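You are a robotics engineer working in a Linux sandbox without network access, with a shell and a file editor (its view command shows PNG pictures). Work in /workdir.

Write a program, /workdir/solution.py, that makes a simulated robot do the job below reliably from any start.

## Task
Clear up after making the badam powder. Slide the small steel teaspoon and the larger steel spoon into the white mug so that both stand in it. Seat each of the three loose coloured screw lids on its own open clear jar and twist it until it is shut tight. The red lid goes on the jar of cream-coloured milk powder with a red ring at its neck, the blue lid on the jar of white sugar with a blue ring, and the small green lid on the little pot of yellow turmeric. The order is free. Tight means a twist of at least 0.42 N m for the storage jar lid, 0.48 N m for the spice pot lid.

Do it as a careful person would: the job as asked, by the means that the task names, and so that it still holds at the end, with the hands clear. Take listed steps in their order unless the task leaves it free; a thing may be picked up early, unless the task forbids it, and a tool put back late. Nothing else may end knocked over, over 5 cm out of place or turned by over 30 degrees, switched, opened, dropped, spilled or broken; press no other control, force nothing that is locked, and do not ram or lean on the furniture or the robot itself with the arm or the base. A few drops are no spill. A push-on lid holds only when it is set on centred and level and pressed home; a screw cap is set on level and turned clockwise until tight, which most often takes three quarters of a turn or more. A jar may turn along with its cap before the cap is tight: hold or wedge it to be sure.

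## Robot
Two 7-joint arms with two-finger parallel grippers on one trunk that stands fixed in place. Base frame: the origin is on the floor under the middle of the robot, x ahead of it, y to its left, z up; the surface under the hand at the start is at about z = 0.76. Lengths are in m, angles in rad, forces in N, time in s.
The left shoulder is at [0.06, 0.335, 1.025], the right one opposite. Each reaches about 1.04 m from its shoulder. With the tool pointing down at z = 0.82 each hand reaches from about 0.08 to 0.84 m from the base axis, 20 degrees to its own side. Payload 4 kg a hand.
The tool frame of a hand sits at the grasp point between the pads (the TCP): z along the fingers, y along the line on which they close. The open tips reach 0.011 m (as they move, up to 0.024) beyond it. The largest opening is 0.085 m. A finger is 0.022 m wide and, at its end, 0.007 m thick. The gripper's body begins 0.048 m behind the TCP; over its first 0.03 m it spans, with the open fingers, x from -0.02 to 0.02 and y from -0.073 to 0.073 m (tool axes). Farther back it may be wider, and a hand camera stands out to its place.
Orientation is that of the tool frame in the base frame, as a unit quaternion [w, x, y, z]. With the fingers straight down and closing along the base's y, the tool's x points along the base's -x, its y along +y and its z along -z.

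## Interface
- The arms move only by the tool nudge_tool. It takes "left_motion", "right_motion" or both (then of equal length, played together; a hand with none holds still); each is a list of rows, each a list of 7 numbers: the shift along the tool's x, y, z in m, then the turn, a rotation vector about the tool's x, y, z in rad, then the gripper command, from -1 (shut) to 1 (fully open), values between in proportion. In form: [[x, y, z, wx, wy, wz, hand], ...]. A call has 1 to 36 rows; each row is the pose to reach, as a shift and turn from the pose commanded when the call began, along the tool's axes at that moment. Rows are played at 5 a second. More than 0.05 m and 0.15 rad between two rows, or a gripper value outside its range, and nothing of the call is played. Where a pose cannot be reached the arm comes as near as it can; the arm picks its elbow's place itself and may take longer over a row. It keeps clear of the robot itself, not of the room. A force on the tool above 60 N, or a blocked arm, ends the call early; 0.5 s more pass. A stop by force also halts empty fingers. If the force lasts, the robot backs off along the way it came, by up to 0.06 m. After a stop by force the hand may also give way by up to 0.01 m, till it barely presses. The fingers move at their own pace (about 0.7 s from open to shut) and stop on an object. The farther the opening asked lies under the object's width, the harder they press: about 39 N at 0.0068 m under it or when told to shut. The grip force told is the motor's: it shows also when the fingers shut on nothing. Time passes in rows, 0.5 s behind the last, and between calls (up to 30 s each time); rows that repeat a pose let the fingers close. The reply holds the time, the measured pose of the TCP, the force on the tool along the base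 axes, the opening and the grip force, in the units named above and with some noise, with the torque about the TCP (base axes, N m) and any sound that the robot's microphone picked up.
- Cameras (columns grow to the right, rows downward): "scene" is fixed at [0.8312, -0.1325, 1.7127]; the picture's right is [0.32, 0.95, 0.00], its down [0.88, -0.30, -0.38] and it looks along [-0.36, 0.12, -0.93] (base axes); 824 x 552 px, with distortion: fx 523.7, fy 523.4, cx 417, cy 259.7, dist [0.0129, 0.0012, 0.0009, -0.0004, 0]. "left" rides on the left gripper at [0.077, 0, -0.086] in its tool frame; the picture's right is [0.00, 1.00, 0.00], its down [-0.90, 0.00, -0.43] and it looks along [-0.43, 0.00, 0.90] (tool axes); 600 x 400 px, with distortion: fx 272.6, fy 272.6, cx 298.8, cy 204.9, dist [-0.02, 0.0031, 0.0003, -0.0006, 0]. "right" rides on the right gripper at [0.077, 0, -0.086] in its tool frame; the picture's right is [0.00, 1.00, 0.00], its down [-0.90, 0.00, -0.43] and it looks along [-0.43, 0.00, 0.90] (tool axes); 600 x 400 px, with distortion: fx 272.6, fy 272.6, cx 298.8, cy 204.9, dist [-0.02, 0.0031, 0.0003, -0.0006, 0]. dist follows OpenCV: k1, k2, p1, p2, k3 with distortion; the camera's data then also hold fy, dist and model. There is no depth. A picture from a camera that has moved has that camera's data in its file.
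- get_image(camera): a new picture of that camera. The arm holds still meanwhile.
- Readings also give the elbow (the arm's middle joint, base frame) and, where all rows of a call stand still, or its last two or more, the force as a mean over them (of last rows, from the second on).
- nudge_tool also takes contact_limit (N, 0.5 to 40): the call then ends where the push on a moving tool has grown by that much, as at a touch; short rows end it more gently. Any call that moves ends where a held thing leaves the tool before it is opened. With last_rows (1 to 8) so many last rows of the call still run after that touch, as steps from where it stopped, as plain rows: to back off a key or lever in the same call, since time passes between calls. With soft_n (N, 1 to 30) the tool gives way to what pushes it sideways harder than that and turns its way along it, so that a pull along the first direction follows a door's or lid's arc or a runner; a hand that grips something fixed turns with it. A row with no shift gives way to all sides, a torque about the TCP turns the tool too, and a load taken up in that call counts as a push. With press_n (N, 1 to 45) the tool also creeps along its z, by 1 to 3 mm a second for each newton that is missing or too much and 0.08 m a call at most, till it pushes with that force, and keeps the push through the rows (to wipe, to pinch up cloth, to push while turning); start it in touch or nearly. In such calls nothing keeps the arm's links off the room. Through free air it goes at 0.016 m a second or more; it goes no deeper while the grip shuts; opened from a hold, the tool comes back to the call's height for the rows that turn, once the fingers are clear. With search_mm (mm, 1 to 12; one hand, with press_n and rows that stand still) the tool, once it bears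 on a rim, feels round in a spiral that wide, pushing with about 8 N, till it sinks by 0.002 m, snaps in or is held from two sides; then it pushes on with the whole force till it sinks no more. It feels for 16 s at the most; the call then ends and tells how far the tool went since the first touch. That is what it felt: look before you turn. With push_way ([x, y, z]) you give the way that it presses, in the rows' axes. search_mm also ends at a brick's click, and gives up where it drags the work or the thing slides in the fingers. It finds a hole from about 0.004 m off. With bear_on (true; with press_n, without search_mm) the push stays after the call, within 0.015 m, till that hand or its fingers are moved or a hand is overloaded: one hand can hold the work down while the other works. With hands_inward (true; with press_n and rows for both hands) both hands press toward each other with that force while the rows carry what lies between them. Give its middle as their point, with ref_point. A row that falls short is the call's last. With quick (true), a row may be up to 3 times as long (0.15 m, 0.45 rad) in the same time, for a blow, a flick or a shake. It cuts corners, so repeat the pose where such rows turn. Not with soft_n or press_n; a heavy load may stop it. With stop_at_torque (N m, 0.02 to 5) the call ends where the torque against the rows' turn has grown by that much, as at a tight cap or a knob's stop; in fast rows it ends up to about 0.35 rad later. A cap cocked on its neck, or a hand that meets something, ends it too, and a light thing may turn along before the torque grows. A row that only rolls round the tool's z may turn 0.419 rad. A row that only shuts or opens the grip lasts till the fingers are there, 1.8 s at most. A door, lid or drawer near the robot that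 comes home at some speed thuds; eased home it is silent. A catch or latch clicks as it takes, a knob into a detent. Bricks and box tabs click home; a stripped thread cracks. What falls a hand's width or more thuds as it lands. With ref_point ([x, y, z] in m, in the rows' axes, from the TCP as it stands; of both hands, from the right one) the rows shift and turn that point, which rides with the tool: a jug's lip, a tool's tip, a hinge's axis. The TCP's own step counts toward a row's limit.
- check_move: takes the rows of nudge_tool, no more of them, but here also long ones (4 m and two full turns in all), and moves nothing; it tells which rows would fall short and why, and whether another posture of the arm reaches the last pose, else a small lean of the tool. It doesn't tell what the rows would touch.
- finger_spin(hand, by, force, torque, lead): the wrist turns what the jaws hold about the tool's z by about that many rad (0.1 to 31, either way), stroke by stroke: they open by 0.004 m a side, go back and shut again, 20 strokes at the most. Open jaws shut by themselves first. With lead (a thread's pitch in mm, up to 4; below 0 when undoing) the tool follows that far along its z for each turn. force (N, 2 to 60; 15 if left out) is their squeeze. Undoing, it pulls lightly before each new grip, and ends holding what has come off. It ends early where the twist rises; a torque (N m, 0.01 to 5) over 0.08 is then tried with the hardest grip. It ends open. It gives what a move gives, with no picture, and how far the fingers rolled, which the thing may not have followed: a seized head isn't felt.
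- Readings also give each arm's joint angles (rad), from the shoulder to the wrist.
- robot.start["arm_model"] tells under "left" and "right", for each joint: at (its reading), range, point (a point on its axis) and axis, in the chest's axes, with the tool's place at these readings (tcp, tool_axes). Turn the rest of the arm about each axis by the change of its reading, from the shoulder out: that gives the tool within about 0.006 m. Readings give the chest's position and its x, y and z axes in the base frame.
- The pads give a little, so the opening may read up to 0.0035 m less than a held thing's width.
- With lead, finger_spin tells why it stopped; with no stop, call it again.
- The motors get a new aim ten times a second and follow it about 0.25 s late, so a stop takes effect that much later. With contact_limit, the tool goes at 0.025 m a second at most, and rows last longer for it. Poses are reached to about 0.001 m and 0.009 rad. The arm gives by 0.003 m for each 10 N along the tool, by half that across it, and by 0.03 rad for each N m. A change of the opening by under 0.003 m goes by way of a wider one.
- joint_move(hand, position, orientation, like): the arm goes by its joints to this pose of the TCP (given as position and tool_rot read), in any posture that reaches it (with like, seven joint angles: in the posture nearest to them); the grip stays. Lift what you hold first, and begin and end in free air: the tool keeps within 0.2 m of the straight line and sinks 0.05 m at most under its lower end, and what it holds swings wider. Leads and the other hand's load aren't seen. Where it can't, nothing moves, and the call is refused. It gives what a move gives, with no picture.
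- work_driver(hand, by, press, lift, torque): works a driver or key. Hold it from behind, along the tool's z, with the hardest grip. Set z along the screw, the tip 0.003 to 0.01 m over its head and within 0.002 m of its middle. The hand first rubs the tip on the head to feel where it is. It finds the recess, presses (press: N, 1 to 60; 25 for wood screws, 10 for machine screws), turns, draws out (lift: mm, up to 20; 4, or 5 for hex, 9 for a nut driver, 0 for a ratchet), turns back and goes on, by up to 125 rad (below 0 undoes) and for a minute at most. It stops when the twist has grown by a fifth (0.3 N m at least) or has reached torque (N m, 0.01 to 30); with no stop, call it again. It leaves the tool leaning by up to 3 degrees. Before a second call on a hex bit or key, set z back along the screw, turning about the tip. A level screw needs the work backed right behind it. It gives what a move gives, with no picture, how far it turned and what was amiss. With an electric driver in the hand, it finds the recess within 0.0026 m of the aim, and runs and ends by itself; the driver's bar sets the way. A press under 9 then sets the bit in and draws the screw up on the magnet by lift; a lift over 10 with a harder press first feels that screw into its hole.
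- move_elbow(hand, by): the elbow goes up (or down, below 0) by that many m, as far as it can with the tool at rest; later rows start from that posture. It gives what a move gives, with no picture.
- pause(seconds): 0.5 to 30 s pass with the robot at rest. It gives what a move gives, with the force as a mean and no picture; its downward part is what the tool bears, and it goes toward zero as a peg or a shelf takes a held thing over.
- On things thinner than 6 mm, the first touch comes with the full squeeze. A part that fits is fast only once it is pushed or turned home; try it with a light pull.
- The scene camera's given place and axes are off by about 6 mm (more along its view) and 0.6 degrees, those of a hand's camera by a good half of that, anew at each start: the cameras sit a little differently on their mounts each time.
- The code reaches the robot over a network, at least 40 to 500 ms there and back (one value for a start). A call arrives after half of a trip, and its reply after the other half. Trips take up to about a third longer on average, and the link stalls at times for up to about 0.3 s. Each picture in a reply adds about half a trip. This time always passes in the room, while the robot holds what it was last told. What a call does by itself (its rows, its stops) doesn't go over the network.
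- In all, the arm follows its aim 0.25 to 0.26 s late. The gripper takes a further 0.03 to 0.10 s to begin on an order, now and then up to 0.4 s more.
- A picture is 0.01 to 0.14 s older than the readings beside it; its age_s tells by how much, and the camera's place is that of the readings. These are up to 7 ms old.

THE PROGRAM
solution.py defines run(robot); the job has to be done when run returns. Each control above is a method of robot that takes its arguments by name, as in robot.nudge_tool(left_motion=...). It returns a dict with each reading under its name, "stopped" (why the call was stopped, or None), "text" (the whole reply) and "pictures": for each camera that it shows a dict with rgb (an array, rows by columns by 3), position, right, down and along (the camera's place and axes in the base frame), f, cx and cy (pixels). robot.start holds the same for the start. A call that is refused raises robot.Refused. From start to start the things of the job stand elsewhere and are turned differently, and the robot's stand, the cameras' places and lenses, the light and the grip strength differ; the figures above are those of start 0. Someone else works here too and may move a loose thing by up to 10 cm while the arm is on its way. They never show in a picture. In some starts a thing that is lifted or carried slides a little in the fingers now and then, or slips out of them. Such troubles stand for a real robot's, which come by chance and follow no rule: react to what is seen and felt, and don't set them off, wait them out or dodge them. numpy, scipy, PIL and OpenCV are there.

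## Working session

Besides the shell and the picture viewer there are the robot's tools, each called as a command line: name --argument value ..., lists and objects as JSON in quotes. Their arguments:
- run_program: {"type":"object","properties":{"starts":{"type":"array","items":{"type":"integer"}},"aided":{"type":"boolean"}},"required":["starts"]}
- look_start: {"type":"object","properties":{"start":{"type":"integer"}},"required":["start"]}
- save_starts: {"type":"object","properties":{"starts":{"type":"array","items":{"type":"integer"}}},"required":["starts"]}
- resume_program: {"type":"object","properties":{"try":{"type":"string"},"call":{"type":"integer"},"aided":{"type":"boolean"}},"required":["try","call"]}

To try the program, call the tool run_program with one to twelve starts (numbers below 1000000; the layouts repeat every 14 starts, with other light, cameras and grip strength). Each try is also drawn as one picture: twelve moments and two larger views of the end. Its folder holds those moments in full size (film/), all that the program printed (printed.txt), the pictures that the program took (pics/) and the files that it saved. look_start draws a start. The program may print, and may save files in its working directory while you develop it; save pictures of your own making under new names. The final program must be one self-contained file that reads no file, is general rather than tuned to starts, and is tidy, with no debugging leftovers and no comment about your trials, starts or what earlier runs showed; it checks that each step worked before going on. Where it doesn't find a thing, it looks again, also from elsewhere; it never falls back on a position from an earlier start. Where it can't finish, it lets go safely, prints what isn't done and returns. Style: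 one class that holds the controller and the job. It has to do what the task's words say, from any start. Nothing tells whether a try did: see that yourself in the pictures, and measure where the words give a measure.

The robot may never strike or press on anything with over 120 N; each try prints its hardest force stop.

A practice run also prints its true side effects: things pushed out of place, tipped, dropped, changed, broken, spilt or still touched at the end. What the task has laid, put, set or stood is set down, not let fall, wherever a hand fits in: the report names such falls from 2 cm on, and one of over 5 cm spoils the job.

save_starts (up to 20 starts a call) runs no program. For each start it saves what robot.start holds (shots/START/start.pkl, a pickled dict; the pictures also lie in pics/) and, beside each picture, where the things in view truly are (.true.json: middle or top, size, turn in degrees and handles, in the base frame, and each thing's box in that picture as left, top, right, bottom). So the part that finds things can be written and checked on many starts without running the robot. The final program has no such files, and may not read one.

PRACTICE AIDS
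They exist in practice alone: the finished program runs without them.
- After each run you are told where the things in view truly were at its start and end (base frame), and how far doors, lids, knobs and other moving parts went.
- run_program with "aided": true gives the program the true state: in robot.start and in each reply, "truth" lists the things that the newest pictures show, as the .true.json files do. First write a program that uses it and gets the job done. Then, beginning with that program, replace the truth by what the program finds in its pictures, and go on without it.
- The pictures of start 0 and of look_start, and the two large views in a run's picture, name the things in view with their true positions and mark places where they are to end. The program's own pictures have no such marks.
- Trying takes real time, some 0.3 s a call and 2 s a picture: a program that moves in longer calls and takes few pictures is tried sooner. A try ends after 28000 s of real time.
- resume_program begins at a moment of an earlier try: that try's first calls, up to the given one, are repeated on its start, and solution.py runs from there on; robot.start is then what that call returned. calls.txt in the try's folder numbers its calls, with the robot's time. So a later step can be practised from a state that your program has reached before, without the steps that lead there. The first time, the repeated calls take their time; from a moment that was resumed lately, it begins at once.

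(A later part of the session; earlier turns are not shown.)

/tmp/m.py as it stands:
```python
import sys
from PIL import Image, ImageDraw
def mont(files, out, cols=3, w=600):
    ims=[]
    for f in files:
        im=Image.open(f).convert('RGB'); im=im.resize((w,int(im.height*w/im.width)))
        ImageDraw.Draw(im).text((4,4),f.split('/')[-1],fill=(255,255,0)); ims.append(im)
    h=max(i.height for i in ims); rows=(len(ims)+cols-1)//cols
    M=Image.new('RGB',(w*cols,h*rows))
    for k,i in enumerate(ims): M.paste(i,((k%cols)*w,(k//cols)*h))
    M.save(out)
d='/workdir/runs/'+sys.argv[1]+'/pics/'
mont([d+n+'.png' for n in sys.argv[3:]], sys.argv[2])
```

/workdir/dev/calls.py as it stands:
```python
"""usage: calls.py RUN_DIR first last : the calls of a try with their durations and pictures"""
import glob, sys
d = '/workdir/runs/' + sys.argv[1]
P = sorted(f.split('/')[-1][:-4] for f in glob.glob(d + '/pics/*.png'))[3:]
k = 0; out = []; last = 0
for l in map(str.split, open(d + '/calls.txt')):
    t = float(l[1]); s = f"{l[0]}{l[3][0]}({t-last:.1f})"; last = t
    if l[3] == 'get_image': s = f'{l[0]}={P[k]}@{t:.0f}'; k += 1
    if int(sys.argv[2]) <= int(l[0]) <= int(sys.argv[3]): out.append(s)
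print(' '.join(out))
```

run_program --starts '[700008,700109,700212,700309,700409,700517,700607,700706,700812,700914,701018,701113]'

```text
start 700008: the program ran to its end; ended at 587 s after 292 calls; force stops 0; side effects: none; picture: runs/051_start700008/film.png
truly, at the start (base frame, m): teaspoon middle [0.414, 0.218, 0.767], turned -175.0 degrees; mug top [0.838, 0.169, 0.767], turned 152.0 degrees; spoon middle [0.385, 0.051, 0.769], turned -49.0 degrees; storage jar middle [0.62, 0.0, 0.821], turned -90.0 degrees; storage jar middle [0.63, 0.2, 0.821], turned -90.0 degrees; spice pot middle [0.559, -0.173, 0.804], turned 162.0 degrees; spice pot lid middle [0.5, -0.27, 0.767], turned -90.0 degrees; storage jar lid middle [0.45, -0.12, 0.767], turned -90.0 degrees; big grinder jar lid middle [0.671, -0.346, 0.78], turned -70.0 degrees; storage jar lid middle [0.48, 0.3, 0.767], turned -90.0 degrees; dial middle [0.67, -0.525, 0.808], turned to 0.0 degrees (shut 0.0, open 355.0)
truly, at the end (base frame, m): teaspoon middle [0.859, 0.166, 0.829], turned -138.0 degrees; mug top [0.84, 0.168, 0.767], turned 151.0 degrees; spoon middle [0.86, 0.188, 0.844], turned -154.0 degrees; storage jar middle [0.617, 0.006, 0.821], turned -89.0 degrees; storage jar middle [0.629, 0.203, 0.821], turned -87.0 degrees; spice pot middle [0.561, -0.165, 0.804], turned 160.0 degrees; spice pot lid middle [0.561, -0.165, 0.844], turned 9.0 degrees; storage jar lid middle [0.629, 0.203, 0.879], turned 11.0 degrees; dial middle [0.67, -0.525, 0.808], turned to 0.0 degrees (shut 0.0, open 355.0)
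truly, parts that move: dial turns from 0 (shut) to 355 (open) degrees: 0 at the start, 0 to 0 on the way, 0 at the end; kitchen scale tare button slides from 0 (shut) to 2 (open) mm: -0 at the start, -0 to -0 on the way, -0 at the end; mixer speed dial turns from 0 (shut) to 120 (open) degrees: 0 at the start, 0 to 0 on the way, 0 at the end; mixer pulse button slides from 0 (shut) to 4 (open) mm: -0 at the start, -0 to -0 on the way, -0 at the end
The red lid is tight: it bore a twist of 0.58 N m.
The blue lid is tight: it bore a twist of 0.62 N m.
Setback: the fingers missed the teaspoon.
The green lid is tight: it bore a twist of 0.64 N m.

start 700109: the program ran to its end; ended at 552 s after 271 calls; force stops 0; side effects: none; picture: runs/051_start700109/film.png
truly, at the start (base frame, m): teaspoon middle [0.414, 0.007, 0.767], turned 23.0 degrees; mug top [0.735, 0.179, 0.767], turned -75.0 degrees; spoon middle [0.411, 0.103, 0.769], turned 176.0 degrees; storage jar middle [0.62, 0.0, 0.821], turned -90.0 degrees; storage jar middle [0.63, 0.2, 0.821], turned -90.0 degrees; spice pot middle [0.678, -0.183, 0.804], turned -56.0 degrees; storage jar lid middle [0.48, 0.3, 0.767], turned -90.0 degrees; storage jar lid middle [0.45, -0.12, 0.767], turned -90.0 degrees; spice pot lid middle [0.5, -0.27, 0.767], turned -90.0 degrees; mug middle [0.74, 0.162, 0.807], turned -75.0 degrees; big grinder jar lid middle [0.671, -0.346, 0.78], turned -70.0 degrees
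truly, at the end (base frame, m): teaspoon middle [0.752, 0.188, 0.826], turned -107.0 degrees; mug top [0.737, 0.182, 0.767], turned -82.0 degrees; spoon middle [0.733, 0.213, 0.846], turned -102.0 degrees; storage jar middle [0.614, 0.006, 0.821], turned -89.0 degrees; storage jar middle [0.633, 0.204, 0.821], turned -89.0 degrees; spice pot middle [0.682, -0.175, 0.804], turned -58.0 degrees; storage jar lid middle [0.633, 0.204, 0.879], turned 10.0 degrees; dial middle [0.67, -0.525, 0.808], turned to 0.0 degrees (shut 0.0, open 355.0)
truly, parts that move: dial turns from 0 (shut) to 355 (open) degrees: 0 at the start, 0 to 0 on the way, 0 at the end; kitchen scale tare button slides from 0 (shut) to 2 (open) mm: -0 at the start, -0 to -0 on the way, -0 at the end; mixer speed dial turns from 0 (shut) to 120 (open) degrees: 0 at the start, 0 to 0 on the way, 0 at the end; mixer pulse button slides from 0 (shut) to 4 (open) mm: -0 at the start, -0 to -0 on the way, -0 at the end
The red lid is tight: it bore a twist of 0.61 N m.
The blue lid is tight: it bore a twist of 0.58 N m.
The green lid is tight: it bore a twist of 0.67 N m.

start 700212: the program ran to its end; ended at 650 s after 300 calls; force stops 0; side effects: none; picture: runs/051_start700212/film.png
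truly, at the start (base frame, m): teaspoon middle [0.386, -0.063, 0.767], turned -22.0 degrees; mug top [0.88, -0.057, 0.767], turned 21.0 degrees; spoon middle [0.43, 0.083, 0.769], turned 143.0 degrees; storage jar middle [0.62, -0.05, 0.821], turned -90.0 degrees; storage jar middle [0.63, 0.15, 0.821], turned -90.0 degrees; spice pot middle [0.676, -0.224, 0.804], turned -12.0 degrees; storage jar lid middle [0.48, 0.25, 0.767], turned -90.0 degrees; storage jar lid middle [0.45, -0.17, 0.767], turned -90.0 degrees; spice pot lid middle [0.5, -0.32, 0.767], turned -90.0 degrees
truly, at the end (base frame, m): teaspoon middle [0.893, -0.052, 0.829], turned -144.0 degrees; mug top [0.875, -0.058, 0.767], turned 20.0 degrees; spoon middle [0.896, -0.079, 0.85], turned 171.0 degrees; storage jar middle [0.617, -0.043, 0.821], turned -101.0 degrees; storage jar middle [0.628, 0.153, 0.821], turned -85.0 degrees; spice pot middle [0.68, -0.216, 0.804], turned -14.0 degrees
truly, parts that move: kitchen scale tare button slides from 0 (shut) to 2 (open) mm: -0 at the start, -0 to -0 on the way, -0 at the end; dial turns from 0 (shut) to 355 (open) degrees: 0 at the start, 0 to 0 on the way, 0 at the end; mixer speed dial turns from 0 (shut) to 120 (open) degrees: 0 at the start, 0 to 0 on the way, 0 at the end; big grinder jar lid pin slides from 0 (shut) to 3 (open) mm: -0 at the start, -0 to -0 on the way, -0 at the end; mixer pulse button slides from 0 (shut) to 4 (open) mm: -0 at the start, -0 to -0 on the way, -0 at the end; mixer motor coupler turns from 0 (shut) to 360 (open) degrees: -0 at the start, -0 to -0 on the way, -0 at the end
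The red lid is tight: it bore a twist of 0.58 N m.
The blue lid is tight: it bore a twist of 0.58 N m.
Setback: the fingers missed the spoon.
The green lid is tight: it bore a twist of 0.63 N m.

start 700309: the program ran to its end; ended at 596 s after 287 calls; force stops 0; side effects: none; picture: runs/051_start700309/film.png
truly, at the start (base frame, m): teaspoon middle [0.476, -0.055, 0.767], turned 87.0 degrees; mug top [0.859, 0.166, 0.767], turned 19.0 degrees; spoon middle [0.481, 0.276, 0.769], turned 79.0 degrees; storage jar middle [0.72, 0.05, 0.821], turned -90.0 degrees; storage jar middle [0.73, 0.25, 0.821], turned -90.0 degrees; spice pot middle [0.689, -0.115, 0.804], turned 107.0 degrees; storage jar lid middle [0.55, -0.07, 0.767], turned -90.0 degrees; spice pot lid middle [0.6, -0.22, 0.767], turned -90.0 degrees; storage jar lid middle [0.58, 0.35, 0.767], turned -90.0 degrees
truly, at the end (base frame, m): teaspoon middle [0.878, 0.153, 0.829], turned -155.0 degrees; mug top [0.86, 0.164, 0.767], turned 20.0 degrees; spoon middle [0.887, 0.173, 0.844], turned -179.0 degrees; storage jar middle [0.727, 0.049, 0.821], turned -93.0 degrees; storage jar middle [0.734, 0.253, 0.821], turned -88.0 degrees; spice pot middle [0.695, -0.109, 0.804], turned 98.0 degrees
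truly, parts that move: kitchen scale tare button slides from 0 (shut) to 2 (open) mm: -0 at the start, -0 to -0 on the way, -0 at the end; dial turns from 0 (shut) to 355 (open) degrees: 0 at the start, 0 to 0 on the way, 0 at the end; mixer speed dial turns from 0 (shut) to 120 (open) degrees: 0 at the start, 0 to 0 on the way, 0 at the end; mixer pulse button slides from 0 (shut) to 4 (open) mm: -0 at the start, -0 to -0 on the way, -0 at the end
The red lid is tight: it bore a twist of 0.56 N m.
The blue lid is tight: it bore a twist of 0.63 N m.
The green lid is tight: it bore a twist of 0.63 N m.

start 700409: the program ran to its end; ended at 604 s after 304 calls; force stops 0; side effects: none; picture: runs/051_start700409/film.png
truly, at the start (base frame, m): teaspoon middle [0.378, 0.178, 0.767], turned -135.0 degrees; mug top [0.862, 0.039, 0.767], turned 120.0 degrees; spoon middle [0.356, 0.368, 0.769], turned -86.0 degrees; storage jar middle [0.62, 0.0, 0.821], turned -90.0 degrees; storage jar middle [0.63, 0.2, 0.821], turned -90.0 degrees; spice pot middle [0.586, -0.149, 0.804], turned -51.0 degrees; storage jar lid middle [0.45, -0.12, 0.767], turned -90.0 degrees; spice pot lid middle [0.5, -0.27, 0.767], turned -90.0 degrees; storage jar lid middle [0.48, 0.3, 0.767], turned -90.0 degrees; big grinder jar lid middle [0.671, -0.346, 0.78], turned -70.0 degrees
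truly, at the end (base frame, m): teaspoon middle [0.882, 0.036, 0.828], turned -136.0 degrees; mug top [0.863, 0.039, 0.767], turned 119.0 degrees; spoon middle [0.89, 0.032, 0.843], turned 155.0 degrees; storage jar middle [0.618, 0.006, 0.821], turned -104.0 degrees; storage jar middle [0.63, 0.197, 0.821], turned -108.0 degrees; spice pot middle [0.588, -0.142, 0.804], turned -55.0 degrees; dial middle [0.67, -0.525, 0.808], turned to 0.0 degrees (shut 0.0, open 355.0); storage jar lid middle [0.63, 0.197, 0.879], turned -13.0 degrees
truly, parts that move: dial turns from 0 (shut) to 355 (open) degrees: 0 at the start, 0 to 0 on the way, 0 at the end; kitchen scale tare button slides from 0 (shut) to 2 (open) mm: -0 at the start, -0 to -0 on the way, -0 at the end; mixer speed dial turns from 0 (shut) to 120 (open) degrees: 0 at the start, 0 to 0 on the way, 0 at the end; big grinder jar lid pin slides from 0 (shut) to 3 (open) mm: -0 at the start, -0 to -0 on the way, -0 at the end; mixer pulse button slides from 0 (shut) to 4 (open) mm: -0 at the start, -0 to -0 on the way, -0 at the end; mixer motor coupler turns from 0 (shut) to 360 (open) degrees: -0 at the start, -0 to -0 on the way, -0 at the end
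The red lid is tight: it bore a twist of 0.56 N m.
The blue lid is tight: it bore a twist of 0.57 N m.
The green lid is tight: it bore a twist of 0.71 N m.

start 700517: the program ran to its end; ended at 574 s after 269 calls; force stops 0; side effects: none; picture: runs/051_start700517/film.png
truly, at the start (base frame, m): teaspoon middle [0.429, -0.019, 0.767], turned -59.0 degrees; mug top [0.981, 0.165, 0.767], turned 144.0 degrees; spoon middle [0.453, 0.14, 0.769], turned -168.0 degrees; storage jar middle [0.67, -0.05, 0.821], turned -90.0 degrees; storage jar middle [0.68, 0.15, 0.821], turned -90.0 degrees; spice pot middle [0.745, -0.233, 0.804], turned -127.0 degrees; storage jar lid middle [0.5, -0.17, 0.767], turned -90.0 degrees; spice pot lid middle [0.55, -0.32, 0.767], turned -90.0 degrees; storage jar lid middle [0.53, 0.25, 0.767], turned -90.0 degrees; big grinder jar lid middle [0.721, -0.396, 0.78], turned -70.0 degrees
truly, at the end (base frame, m): teaspoon middle [0.997, 0.149, 0.829], turned 173.0 degrees; mug top [0.983, 0.163, 0.767], turned 140.0 degrees; spoon middle [1.012, 0.165, 0.844], turned 165.0 degrees; storage jar middle [0.665, -0.042, 0.821], turned -91.0 degrees; storage jar middle [0.681, 0.149, 0.821], turned -88.0 degrees; spice pot middle [0.747, -0.225, 0.804], turned -131.0 degrees
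truly, parts that move: kitchen scale tare button slides from 0 (shut) to 2 (open) mm: -0 at the start, -0 to -0 on the way, -0 at the end; dial turns from 0 (shut) to 355 (open) degrees: 0 at the start, 0 to 0 on the way, 0 at the end; mixer speed dial turns from 0 (shut) to 120 (open) degrees: 0 at the start, 0 to 0 on the way, 0 at the end; mixer pulse button slides from 0 (shut) to 4 (open) mm: -0 at the start, -0 to -0 on the way, -0 at the end; mixer motor coupler turns from 0 (shut) to 360 (open) degrees: -0 at the start, -0 to -0 on the way, -0 at the end
The red lid is tight: it bore a twist of 0.59 N m.
The blue lid is tight: it bore a twist of 0.62 N m.
The green lid is tight: it bore a twist of 0.65 N m.

start 700607: the program ran to its end; ended at 540 s after 266 calls; force stops 0; side effects: none; picture: runs/051_start700607/film.png
truly, at the start (base frame, m): teaspoon middle [0.447, 0.034, 0.767], turned -179.0 degrees; mug top [0.93, 0.022, 0.767], turned -120.0 degrees; spoon middle [0.514, 0.182, 0.769], turned 176.0 degrees; storage jar middle [0.67, 0.0, 0.821], turned -90.0 degrees; storage jar middle [0.68, 0.2, 0.821], turned -90.0 degrees; spice pot middle [0.738, -0.188, 0.804], turned -9.0 degrees; spice pot lid middle [0.55, -0.27, 0.767], turned -90.0 degrees; storage jar lid middle [0.5, -0.12, 0.767], turned -90.0 degrees; storage jar lid middle [0.53, 0.3, 0.767], turned -90.0 degrees; big grinder jar lid middle [0.721, -0.346, 0.78], turned -70.0 degrees; dial middle [0.72, -0.525, 0.808], turned to 0.0 degrees (shut 0.0, open 355.0)
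truly, at the end (base frame, m): teaspoon middle [0.955, 0.019, 0.832], turned -144.0 degrees; mug top [0.93, 0.022, 0.767], turned -120.0 degrees; spoon middle [0.956, 0.016, 0.843], turned 173.0 degrees; storage jar middle [0.665, 0.009, 0.821], turned -100.0 degrees; storage jar middle [0.68, 0.205, 0.821], turned -86.0 degrees; spice pot middle [0.74, -0.18, 0.804], turned -17.0 degrees
truly, parts that move: dial turns from 0 (shut) to 355 (open) degrees: 0 at the start, 0 to 0 on the way, 0 at the end; kitchen scale tare button slides from 0 (shut) to 2 (open) mm: -0 at the start, -0 to -0 on the way, -0 at the end; mixer speed dial turns from 0 (shut) to 120 (open) degrees: 0 at the start, 0 to 0 on the way, 0 at the end; big grinder jar lid pin slides from 0 (shut) to 3 (open) mm: -0 at the start, -0 to -0 on the way, -0 at the end; mixer pulse button slides from 0 (shut) to 4 (open) mm: -0 at the start, -0 to -0 on the way, -0 at the end; mixer motor coupler turns from 0 (shut) to 360 (open) degrees: -0 at the start, -0 to -0 on the way, -0 at the end
The red lid is tight: it bore a twist of 0.60 N m.
The blue lid is tight: it bore a twist of 0.57 N m.
The green lid is tight: it bore a twist of 0.63 N m.

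start 700706: the program ran to its end; ended at 550 s after 278 calls; force stops 0; side effects: none; picture: runs/051_start700706/film.png
truly, at the start (base frame, m): teaspoon middle [0.414, 0.022, 0.767], turned 117.0 degrees; mug top [0.927, 0.244, 0.767], turned -78.0 degrees; spoon middle [0.383, 0.276, 0.769], turned 81.0 degrees; storage jar middle [0.62, 0.0, 0.821], turned -90.0 degrees; storage jar middle [0.63, 0.2, 0.821], turned -90.0 degrees; spice pot middle [0.558, -0.171, 0.804], turned 162.0 degrees; storage jar lid middle [0.48, 0.3, 0.767], turned -90.0 degrees; storage jar lid middle [0.45, -0.12, 0.767], turned -90.0 degrees; spice pot lid middle [0.5, -0.27, 0.767], turned -90.0 degrees
truly, at the end (base frame, m): teaspoon middle [0.946, 0.235, 0.83], turned -175.0 degrees; mug top [0.927, 0.244, 0.767], turned -78.0 degrees; spoon middle [0.955, 0.251, 0.845], turned 175.0 degrees; storage jar middle [0.615, 0.008, 0.821], turned -100.0 degrees; storage jar middle [0.632, 0.199, 0.821], turned -93.0 degrees; spice pot middle [0.558, -0.164, 0.804], turned 160.0 degrees; spice pot lid middle [0.558, -0.164, 0.844], turned 8.0 degrees; storage jar lid middle [0.632, 0.199, 0.879], turned 6.0 degrees
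truly, parts that move: dial turns from 0 (shut) to 355 (open) degrees: 0 at the start, 0 to 0 on the way, 0 at the end; kitchen scale tare button slides from 0 (shut) to 2 (open) mm: -0 at the start, -0 to -0 on the way, -0 at the end; mixer speed dial turns from 0 (shut) to 120 (open) degrees: 0 at the start, 0 to 0 on the way, 0 at the end
The red lid is tight: it bore a twist of 0.59 N m.
The blue lid is tight: it bore a twist of 0.59 N m.
The green lid is tight: it bore a twist of 0.69 N m.

start 700812: the program ran to its end; ended at 613 s after 292 calls; force stops 0; side effects: none; picture: runs/051_start700812/film.png
truly, at the start (base frame, m): teaspoon middle [0.587, -0.018, 0.767], turned -85.0 degrees; mug top [0.878, 0.071, 0.767], turned 170.0 degrees; spoon middle [0.484, 0.117, 0.769], turned -168.0 degrees; storage jar middle [0.67, 0.0, 0.821], turned -90.0 degrees; storage jar middle [0.68, 0.2, 0.821], turned -90.0 degrees; spice pot middle [0.645, -0.185, 0.804], turned 155.0 degrees; storage jar lid middle [0.53, 0.3, 0.767], turned -90.0 degrees; storage jar lid middle [0.5, -0.12, 0.767], turned -90.0 degrees; spice pot lid middle [0.55, -0.27, 0.767], turned -90.0 degrees
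truly, at the end (base frame, m): teaspoon middle [0.899, 0.069, 0.828], turned -134.0 degrees; mug top [0.88, 0.071, 0.767], turned 167.0 degrees; spoon middle [0.906, 0.063, 0.843], turned 151.0 degrees; storage jar middle [0.671, 0.005, 0.821], turned -89.0 degrees; storage jar middle [0.678, 0.202, 0.821], turned -88.0 degrees; spice pot middle [0.65, -0.179, 0.804], turned 152.0 degrees
truly, parts that move: kitchen scale tare button slides from 0 (shut) to 2 (open) mm: -0 at the start, -0 to -0 on the way, -0 at the end; dial turns from 0 (shut) to 355 (open) degrees: 0 at the start, 0 to 0 on the way, 0 at the end; mixer speed dial turns from 0 (shut) to 120 (open) degrees: 0 at the start, 0 to 0 on the way, 0 at the end; mixer pulse button slides from 0 (shut) to 4 (open) mm: -0 at the start, -0 to -0 on the way, -0 at the end
The red lid is tight: it bore a twist of 0.64 N m.
While clearing the hands: the right hand stopped short: None.
Setback: the right hand stopped short: None.
While clearing the hands: the right hand stopped short: None.
Setback: the right hand stopped short: None.
The blue lid is tight: it bore a twist of 0.62 N m.
The green lid is tight: it bore a twist of 0.63 N m.

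start 700914: the program ran to its end; ended at 563 s after 273 calls; force stops 0; side effects: none; picture: runs/051_start700914/film.png
truly, at the start (base frame, m): teaspoon middle [0.467, 0.057, 0.767], turned 133.0 degrees; mug top [0.94, 0.107, 0.767], turned 147.0 degrees; spoon middle [0.5, 0.15, 0.769], turned 0.0 degrees; storage jar middle [0.67, 0.0, 0.821], turned -90.0 degrees; storage jar middle [0.68, 0.2, 0.821], turned -90.0 degrees; spice pot middle [0.604, -0.156, 0.804], turned -129.0 degrees; storage jar lid middle [0.5, -0.12, 0.767], turned -90.0 degrees; storage jar lid middle [0.53, 0.3, 0.767], turned -90.0 degrees; spice pot lid middle [0.55, -0.27, 0.767], turned -90.0 degrees
truly, at the end (base frame, m): teaspoon middle [0.953, 0.091, 0.829], turned 170.0 degrees; mug top [0.94, 0.107, 0.767], turned 148.0 degrees; spoon middle [0.969, 0.11, 0.845], turned 168.0 degrees; storage jar middle [0.665, 0.008, 0.821], turned -100.0 degrees; storage jar middle [0.679, 0.205, 0.821], turned -87.0 degrees; spice pot middle [0.607, -0.149, 0.804], turned -132.0 degrees
truly, parts that move: kitchen scale tare button slides from 0 (shut) to 2 (open) mm: -0 at the start, -0 to -0 on the way, -0 at the end; dial turns from 0 (shut) to 355 (open) degrees: 0 at the start, 0 to 0 on the way, 0 at the end
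The red lid is tight: it bore a twist of 0.60 N m.
The blue lid is tight: it bore a twist of 0.62 N m.
The green lid is tight: it bore a twist of 0.63 N m.

start 701018: the program ran to its end; ended at 568 s after 265 calls; force stops 0; side effects: none; picture: runs/051_start701018/film.png
truly, at the start (base frame, m): teaspoon middle [0.516, 0.042, 0.767], turned -16.0 degrees; mug top [0.914, 0.176, 0.767], turned 131.0 degrees; spoon middle [0.461, 0.149, 0.769], turned 6.0 degrees; storage jar middle [0.67, 0.05, 0.821], turned -90.0 degrees; storage jar middle [0.68, 0.25, 0.821], turned -90.0 degrees; spice pot middle [0.723, -0.146, 0.804], turned 101.0 degrees; storage jar lid middle [0.53, 0.35, 0.767], turned -90.0 degrees; storage jar lid middle [0.5, -0.07, 0.767], turned -90.0 degrees; spice pot lid middle [0.55, -0.22, 0.767], turned -90.0 degrees
truly, at the end (base frame, m): teaspoon middle [0.936, 0.165, 0.832], turned -175.0 degrees; mug top [0.914, 0.176, 0.767], turned 131.0 degrees; spoon middle [0.943, 0.177, 0.844], turned 166.0 degrees; storage jar middle [0.672, 0.051, 0.821], turned -90.0 degrees; storage jar middle [0.679, 0.252, 0.821], turned -89.0 degrees; spice pot middle [0.725, -0.139, 0.804], turned 101.0 degrees
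truly, parts that move: kitchen scale tare button slides from 0 (shut) to 2 (open) mm: -0 at the start, -0 to -0 on the way, -0 at the end; dial turns from 0 (shut) to 355 (open) degrees: 0 at the start, 0 to 0 on the way, 0 at the end; mixer speed dial turns from 0 (shut) to 120 (open) degrees: 0 at the start, 0 to 0 on the way, 0 at the end; small grinder jar beater turns from 0 (shut) to 360 (open) degrees: -0 at the start, -0 to -0 on the way, -0 at the end
The red lid is tight: it bore a twist of 0.60 N m.
The blue lid is tight: it bore a twist of 0.63 N m.
The green lid is tight: it bore a twist of 0.63 N m.

start 701113: the program ran to its end; ended at 563 s after 272 calls; force stops 0; side effects: none; picture: runs/051_start701113/film.png
truly, at the start (base frame, m): teaspoon middle [0.469, 0.084, 0.767], turned 106.0 degrees; mug top [0.906, 0.189, 0.767], turned 154.0 degrees; spoon middle [0.5, 0.2, 0.769], turned 0.0 degrees; storage jar middle [0.67, 0.05, 0.821], turned -90.0 degrees; storage jar middle [0.68, 0.25, 0.821], turned -90.0 degrees; spice pot middle [0.662, -0.135, 0.804], turned 25.0 degrees; storage jar lid middle [0.53, 0.35, 0.767], turned -90.0 degrees; storage jar lid middle [0.5, -0.07, 0.767], turned -90.0 degrees; spice pot lid middle [0.55, -0.22, 0.767], turned -90.0 degrees
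truly, at the end (base frame, m): teaspoon middle [0.921, 0.182, 0.827], turned -167.0 degrees; mug top [0.906, 0.189, 0.767], turned 154.0 degrees; spoon middle [0.933, 0.2, 0.846], turned 178.0 degrees; storage jar middle [0.668, 0.052, 0.821], turned -88.0 degrees; storage jar middle [0.681, 0.253, 0.821], turned -88.0 degrees; spice pot middle [0.664, -0.129, 0.804], turned 23.0 degrees
truly, parts that move: kitchen scale tare button slides from 0 (shut) to 2 (open) mm: -0 at the start, -0 to -0 on the way, -0 at the end; dial turns from 0 (shut) to 355 (open) degrees: 0 at the start, 0 to 0 on the way, 0 at the end; small grinder jar beater turns from 0 (shut) to 360 (open) degrees: -0 at the start, -0 to -0 on the way, -0 at the end; mixer pulse button slides from 0 (shut) to 4 (open) mm: -0 at the start, -0 to -0 on the way, -0 at the end; mixer speed dial turns from 0 (shut) to 120 (open) degrees: 0 at the start, 0 to 0 on the way, 0 at the end
The red lid is tight: it bore a twist of 0.63 N m.
The blue lid is tight: it bore a twist of 0.58 N m.
The green lid is tight: it bore a twist of 0.67 N m.
```

```bash
cd /workdir; python3 dev/ends.py 051; python3 dev/calls.py 051_start700812 0 130
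```

```text
1j(6.3) 2j(6.2) 3=005_scene@13 4j(18.4) 5n(1.6) 6=009_left@33 7n(2.3) 8=011_left@35 9n(3.9) 10=014_left@39 11n(3.9) 12=016_left@43 13n(2.4) 14=019_left@46 15j(3.1) 16j(3.8) 17n(1.6) 18=024_right@54 19n(2.3) 20=026_right@57 21n(3.9) 22=029_right@61 23n(3.9) 24=031_right@65 25n(2.4) 26=034_right@67 27j(6.1) 28=037_scene@73 29j(8.5) 30n(4.4) 31=041_right@86 32n(4.6) 33=044_right@91 34=045_right@91 35n(1.4) 36n(1.4) 37n(1.6) 38n(2.0) 39n(2.6) 40=052_right@100 41=053_right@101 42n(1.7) 43n(1.2) 44n(4.4) 45n(1.2) 46n(1.5) 47=061_right@111 48j(4.7) 49n(2.5) 50n(1.4) 51n(2.2) 52n(1.4) 53n(2.4) 54n(2.4) 55n(1.2) 56n(2.4) 57n(1.4) 58n(1.8) 59n(1.2) 60n(6.0) 61=079_right@142 62n(1.3) 63n(1.2) 64n(1.4) 65n(1.5) 66n(1.6) 67n(2.4) 68n(2.4) 69n(1.2) 70n(1.0) 71n(1.0) 72n(3.6) 73=093_right@161 74n(1.4) 75n(1.4) 76n(1.5) 77n(1.6) 78n(1.6) 79n(1.6) 80n(1.2) 81n(1.6) 82n(1.4) 83n(0.8) 84n(1.8) 85n(1.0) 86n(3.1) 87j(3.8) 88n(1.6) 89n(1.6) 90n(0.9) 91=113_scene@189 92n(7.1) 93n(1.0) 94=116_scene@197 95n(7.5) 96j(6.0) 97=120_scene@210 98j(10.0) 99n(4.4) 100=124_left@225 101n(4.5) 102=126_left@230 103=127_left@230 104n(1.5) 105n(1.4) 106n(1.5) 107n(2.0) 108n(2.6) 109=134_left@239 110=135_left@239 111n(1.7) 112n(4.4) 113n(1.2) 114n(1.6) 115=140_left@248 116j(6.2) 117n(2.4) 118n(1.4) 119n(1.9) 120n(1.6) 121n(2.4) 122n(2.4) 123n(2.4) 124n(1.4) 125n(1.4) 126n(1.0) 127n(6.0) 128=155_left@279 129n(1.4) 130n(1.2)
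```

View /tmp/ends.png

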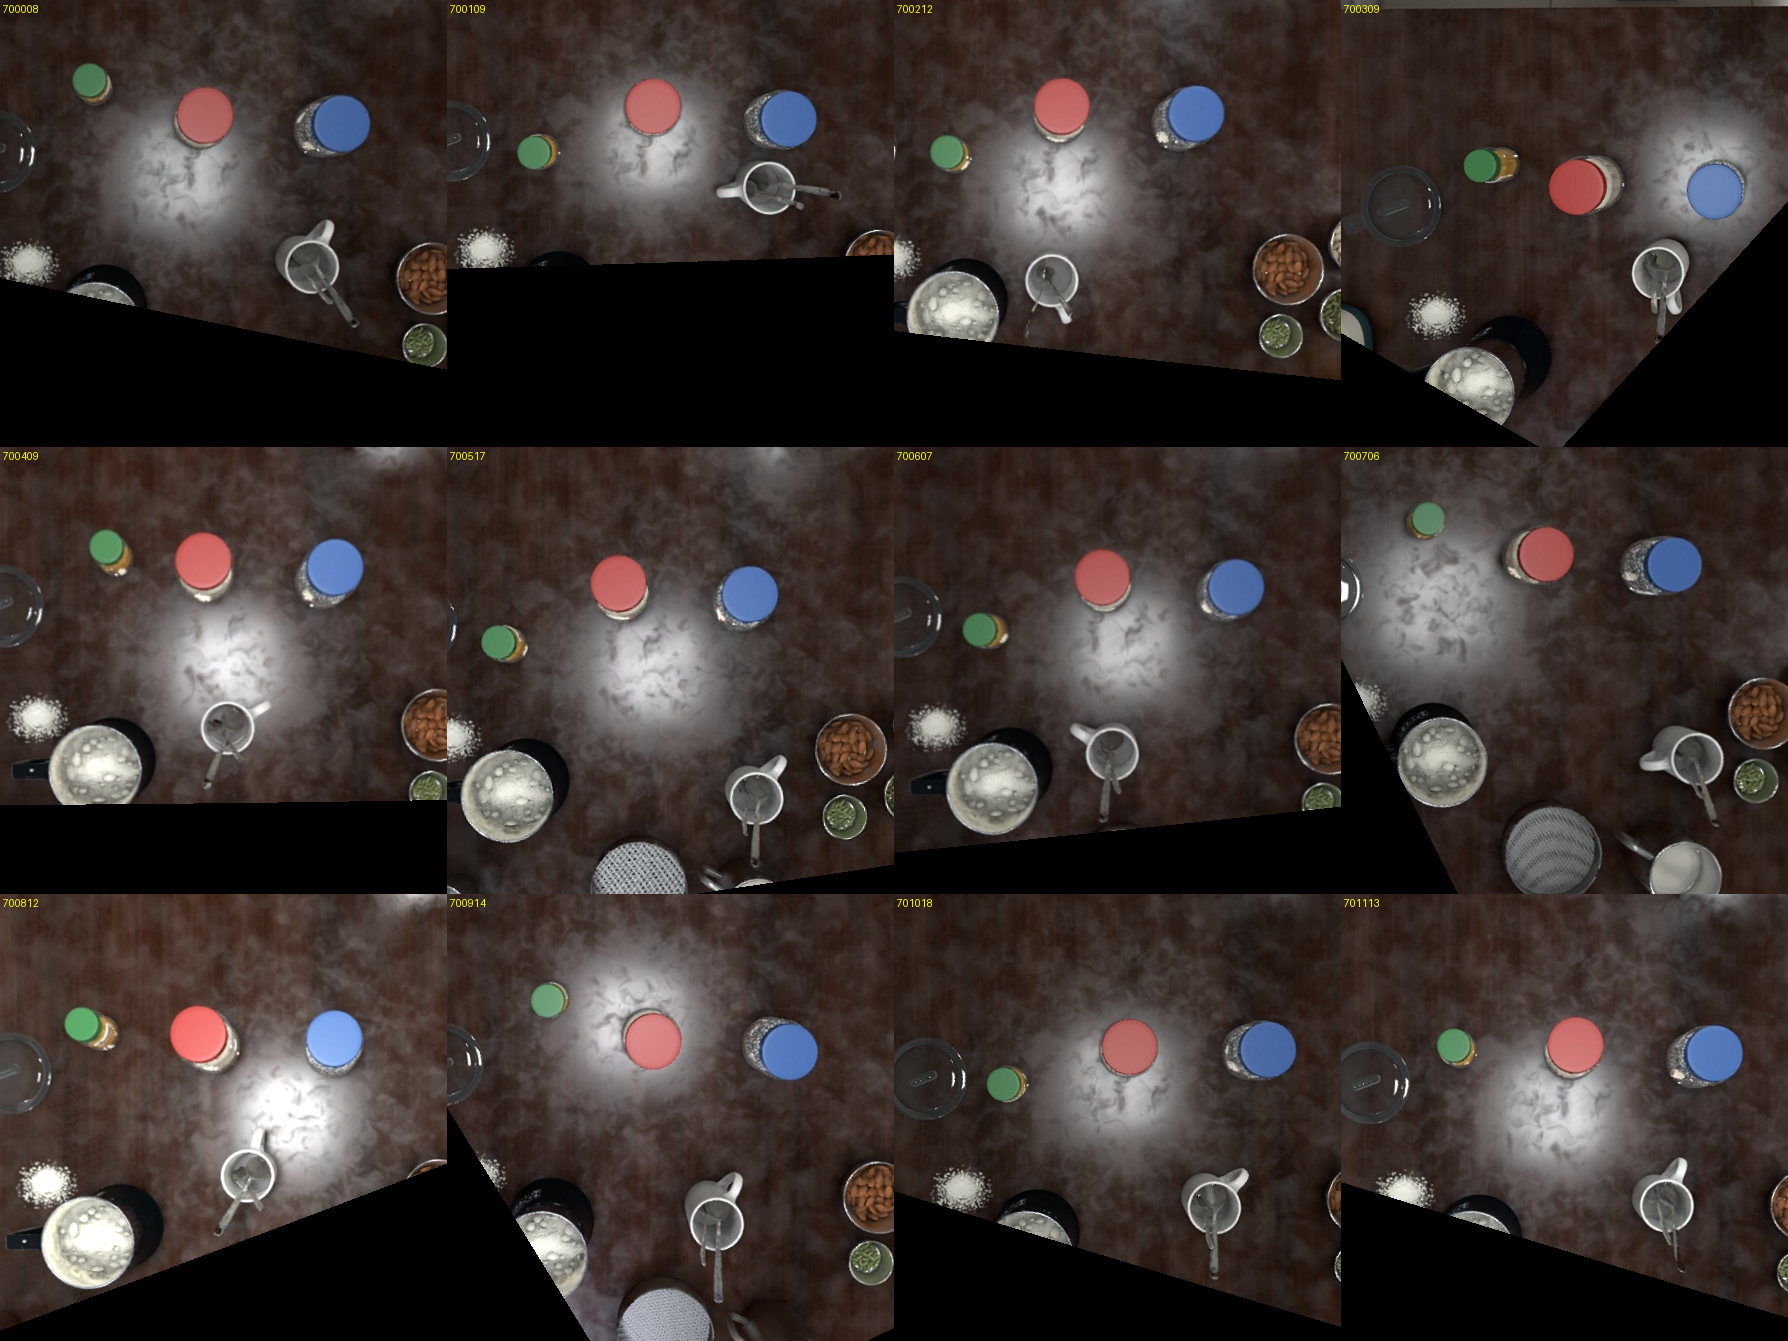

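```bash
cd /workdir; sed -n 84,99p runs/051_start700812/calls.txt; python3 /tmp/m.py 051_start700812 /tmp/a.png 093_right 113_scene 116_scene 120_scene; ls runs/051_start700812/film; sed -n 293,415p src/d_job.py
```

```text
84 176.5 s nudge_tool
85 177.5 s nudge_tool
86 180.6 s nudge_tool
87 184.4 s joint_move
88 186.0 s nudge_tool
89 187.6 s nudge_tool
90 188.5 s nudge_tool
91 188.6 s get_image
92 195.7 s nudge_tool
93 196.7 s nudge_tool
94 196.8 s get_image
95 204.3 s nudge_tool
96 210.3 s joint_move
97 210.4 s get_image
98 220.4 s joint_move
99 224.8 s nudge_tool
00_0s.png
01_45s.png
02_73s.png
03_109s.png
04_161s.png
05_210s.png
06_269s.png
07_350s.png
08_444s.png
09_504s.png
10_561s.png
11_613s.png
    def twist(self, colour, plan):
        """The torque with which a hand turns a lid clockwise about its middle."""
        lever = self.aim[plan.hand][1] @ self.lid_on_tool(JARS[colour], plan.pitch)
        torque, force = (self.state[f"{plan.hand}_wrist_{kind}"] for kind in ("torque", "force"))
        return torque[2] - np.cross(lever, force)[2]

    def turning(self, colour, plan, turns):
        """Poses that turn a hand clockwise, from where it is aimed, round the middle of the lid in it."""
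        here, on_tool = self.pose(plan.hand), self.lid_on_tool(JARS[colour], plan.pitch)
        middle = here[:3] + attitude(*here[3:]) @ on_tool
        return [pose_for(middle, here[3] - turn, here[4], on_tool) for turn in turns]

    def regrip_lid(self, colour, plan, yaw):
        """Let go of a lid on its jar, turn to a yaw over it and take it again."""
        hand, name = plan.hand, colour + " jar"
        self.wedge(colour, plan, 0)
        self.set_grip(hand, JARS[colour].opening)
        self.move(hand, shifted(self.pose(hand), UP * 0.028), step=0.015)
        now = self.pose(hand, plan.yaw - plan.sweep / 2)[3]
        self.move(hand, *self.turning(colour, plan, np.linspace(0, now - yaw, 7)), turn=0.145, rest=2)
        self.find(hand, name)
        self.grip_lid(hand, name, yaw, plan.pitch)

    def turn_stroke(self, colour, plan):
        """Turn a lid through one stroke, wedging its jar anew on the way. Returns True where the lid binds."""
        parts = int(np.ceil(plan.sweep)) if JARS[colour].wedged else 1
        for _ in range(parts):
            self.centre_jar(colour, plan)
            arc = self.turning(colour, plan, np.arange(plan.sweep / parts, 0.01, -0.1)[::-1])
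            if self.move(plan.hand, *arc, stop_at_torque=0.17, **self.pressing(plan.hand, 5)):
                return True
        return False

    def screw_lid(self, colour, plan):
        """Turn the seated lid clockwise, stroke by stroke, until it binds and can be made tight."""
        for _ in range(int(3 * np.pi / plan.sweep) + 1):
            if self.turn_stroke(colour, plan) and self.tighten_lid(colour, plan):
                return
            self.regrip_lid(colour, plan, plan.yaw)
        raise RuntimeError(f"the {colour} lid turns without binding")

    def tighten_lid(self, colour, plan):
        """Turn on in small steps until the measured twist is safely above what counts as tight.

        For this the fingers close along the line of the other hand, where they bear a push best.
        Returns False if the lid turns out to run freely still.
        """
        hand, tight = plan.hand, JARS[colour].tight
        middle = plan.yaw - plan.sweep / 2
        across = middle + wrap(2 * (plan.hold.path[-1][3] - middle) + np.pi) / 2
        self.regrip_lid(colour, plan, np.clip(across + 0.2, plan.yaw - plan.sweep + 0.6, plan.yaw))
        twists, turned = [0.0], 0.0
        while turned < (0.9 if max(twists) > 0.2 else 0.45):
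            self.wedge(colour, plan, 11)
            more = np.clip((tight + 0.14 - twists[-1]) / 2.4, 0.035, 0.12)
            self.move(hand, *self.turning(colour, plan, [more]), turn=0.045, rest=2)
            twists.append(self.twist(colour, plan))
            turned += more
            if twists[-1] > tight + 0.14 or np.mean(twists[-3:]) > tight + 0.07:
                print(f"The {colour} lid is tight: it bore a twist of {max(twists):.2f} N m.")
                return True
        if max(twists) > 0.3:
            raise RuntimeError(f"the {colour} lid or its jar slips before it is tight")
        return False

    def release_jar(self, colour, plan):
        """Ease the forces between the hands, then take them off one after the other."""
        hand, holder = plan.hand, plan.hold.hand
        self.wedge(colour, plan, 0)
        self.set_grip(holder, JARS[colour].opening)
        self.move(holder, plan.hold.path[3], step=0.005)
        self.set_grip(hand, JARS[colour].opening)
        self.park(holder)
        self.move(hand, shifted(self.pose(hand), UP * 0.04), step=0.015, rest=2)

    def close_jar(self, colour):
        """Take a lid where it lies, on the table or on its jar, seat it if need be, and screw it tight."""
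        on_jar = colour in self.capped
        name = colour + (" jar" if on_jar else " lid")
        plan = self.reach_for(name, self.plan_lid, hover=0.045)
        if not on_jar and self.upside_down(plan.hand, name):
            self.turn_over(colour)
            return
        self.grip_lid(plan.hand, name, plan.path[1][3], plan.pitch)
        plan = self.seat_lid(colour, plan)
        self.hold_jar(colour, plan)
        try:
            self.screw_lid(colour, plan)
            self.done.add(colour)
        finally:
            self.release_jar(colour, plan)

    def plan_shift(self, name, goal):
        """How a hand takes a shut jar by its lid and brings it straight to a goal."""
        colour = name.split()[0]
        jar, seat = JARS[colour], self.seat_point(colour)
        for pitch in (0.0, 0.2, 0.4):
            on_tool, options = self.lid_on_tool(jar, pitch), []
            for yaw in np.arange(-5, 6) * np.pi / 6:
                start, end = (pose_for(point, yaw, pitch, on_tool) for point in (seat, np.r_[goal, seat[2]]))
                options.append(Record(cost=0.2 * abs(yaw),
                                      path=[at_height(start, TRANSIT), start, end, shifted(end, UP * 0.05)]))
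            body = [(*(on_tool - UP * depth @ attitude(0.0, pitch)), jar.radius) for depth in (0.03, jar.rim - 0.04)]
            plan = cheapest(self.plan(hand, options, hand_shape(jar.opening, body), [name]) for hand in OTHER)
            if plan:
                return plan
        return None

    def shift_jar(self, colour, goal):
        """Move a shut jar, just clear of the table and without turning it."""
        name = colour + " jar"
        plan = self.reach_for(name, lambda name: self.plan_shift(name, goal), hover=0.045)
        self.grip_lid(plan.hand, name, *plan.path[1][3:])
        start = self.pose(plan.hand)
        end = shifted(start, np.r_[goal - self.place[name], 0.0])
        self.move(plan.hand, shifted(start, UP * 0.006), shifted(end, UP * 0.006), step=0.01, rest=2)
        self.move(plan.hand, shifted(end, -UP * 0.002), contact_limit=6)
        self.place[name] = goal
        self.release(plan.hand)
        self.move(plan.hand, shifted(end, UP * 0.04), step=0.015, rest=2)

    # ---------------------------------------------------------------- spoons
```

View /tmp/a.png

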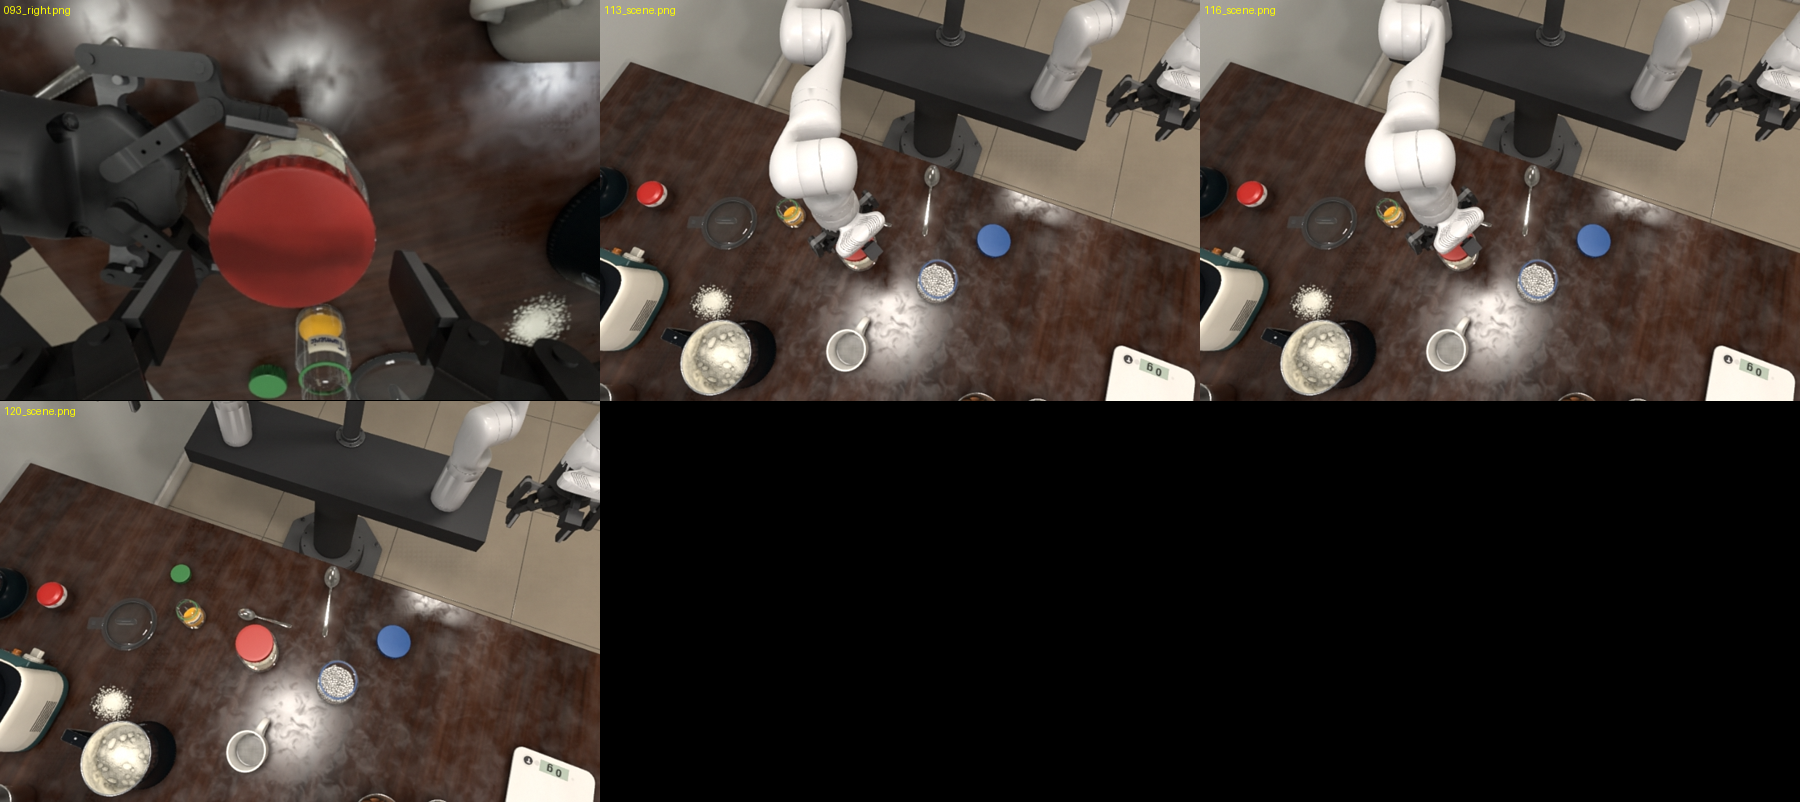

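save_starts --starts '[700812]'

```text
shots/700812: start.pkl, pics/000_scene.true.json, pics/000_right.true.json, pics/000_left.true.json
```

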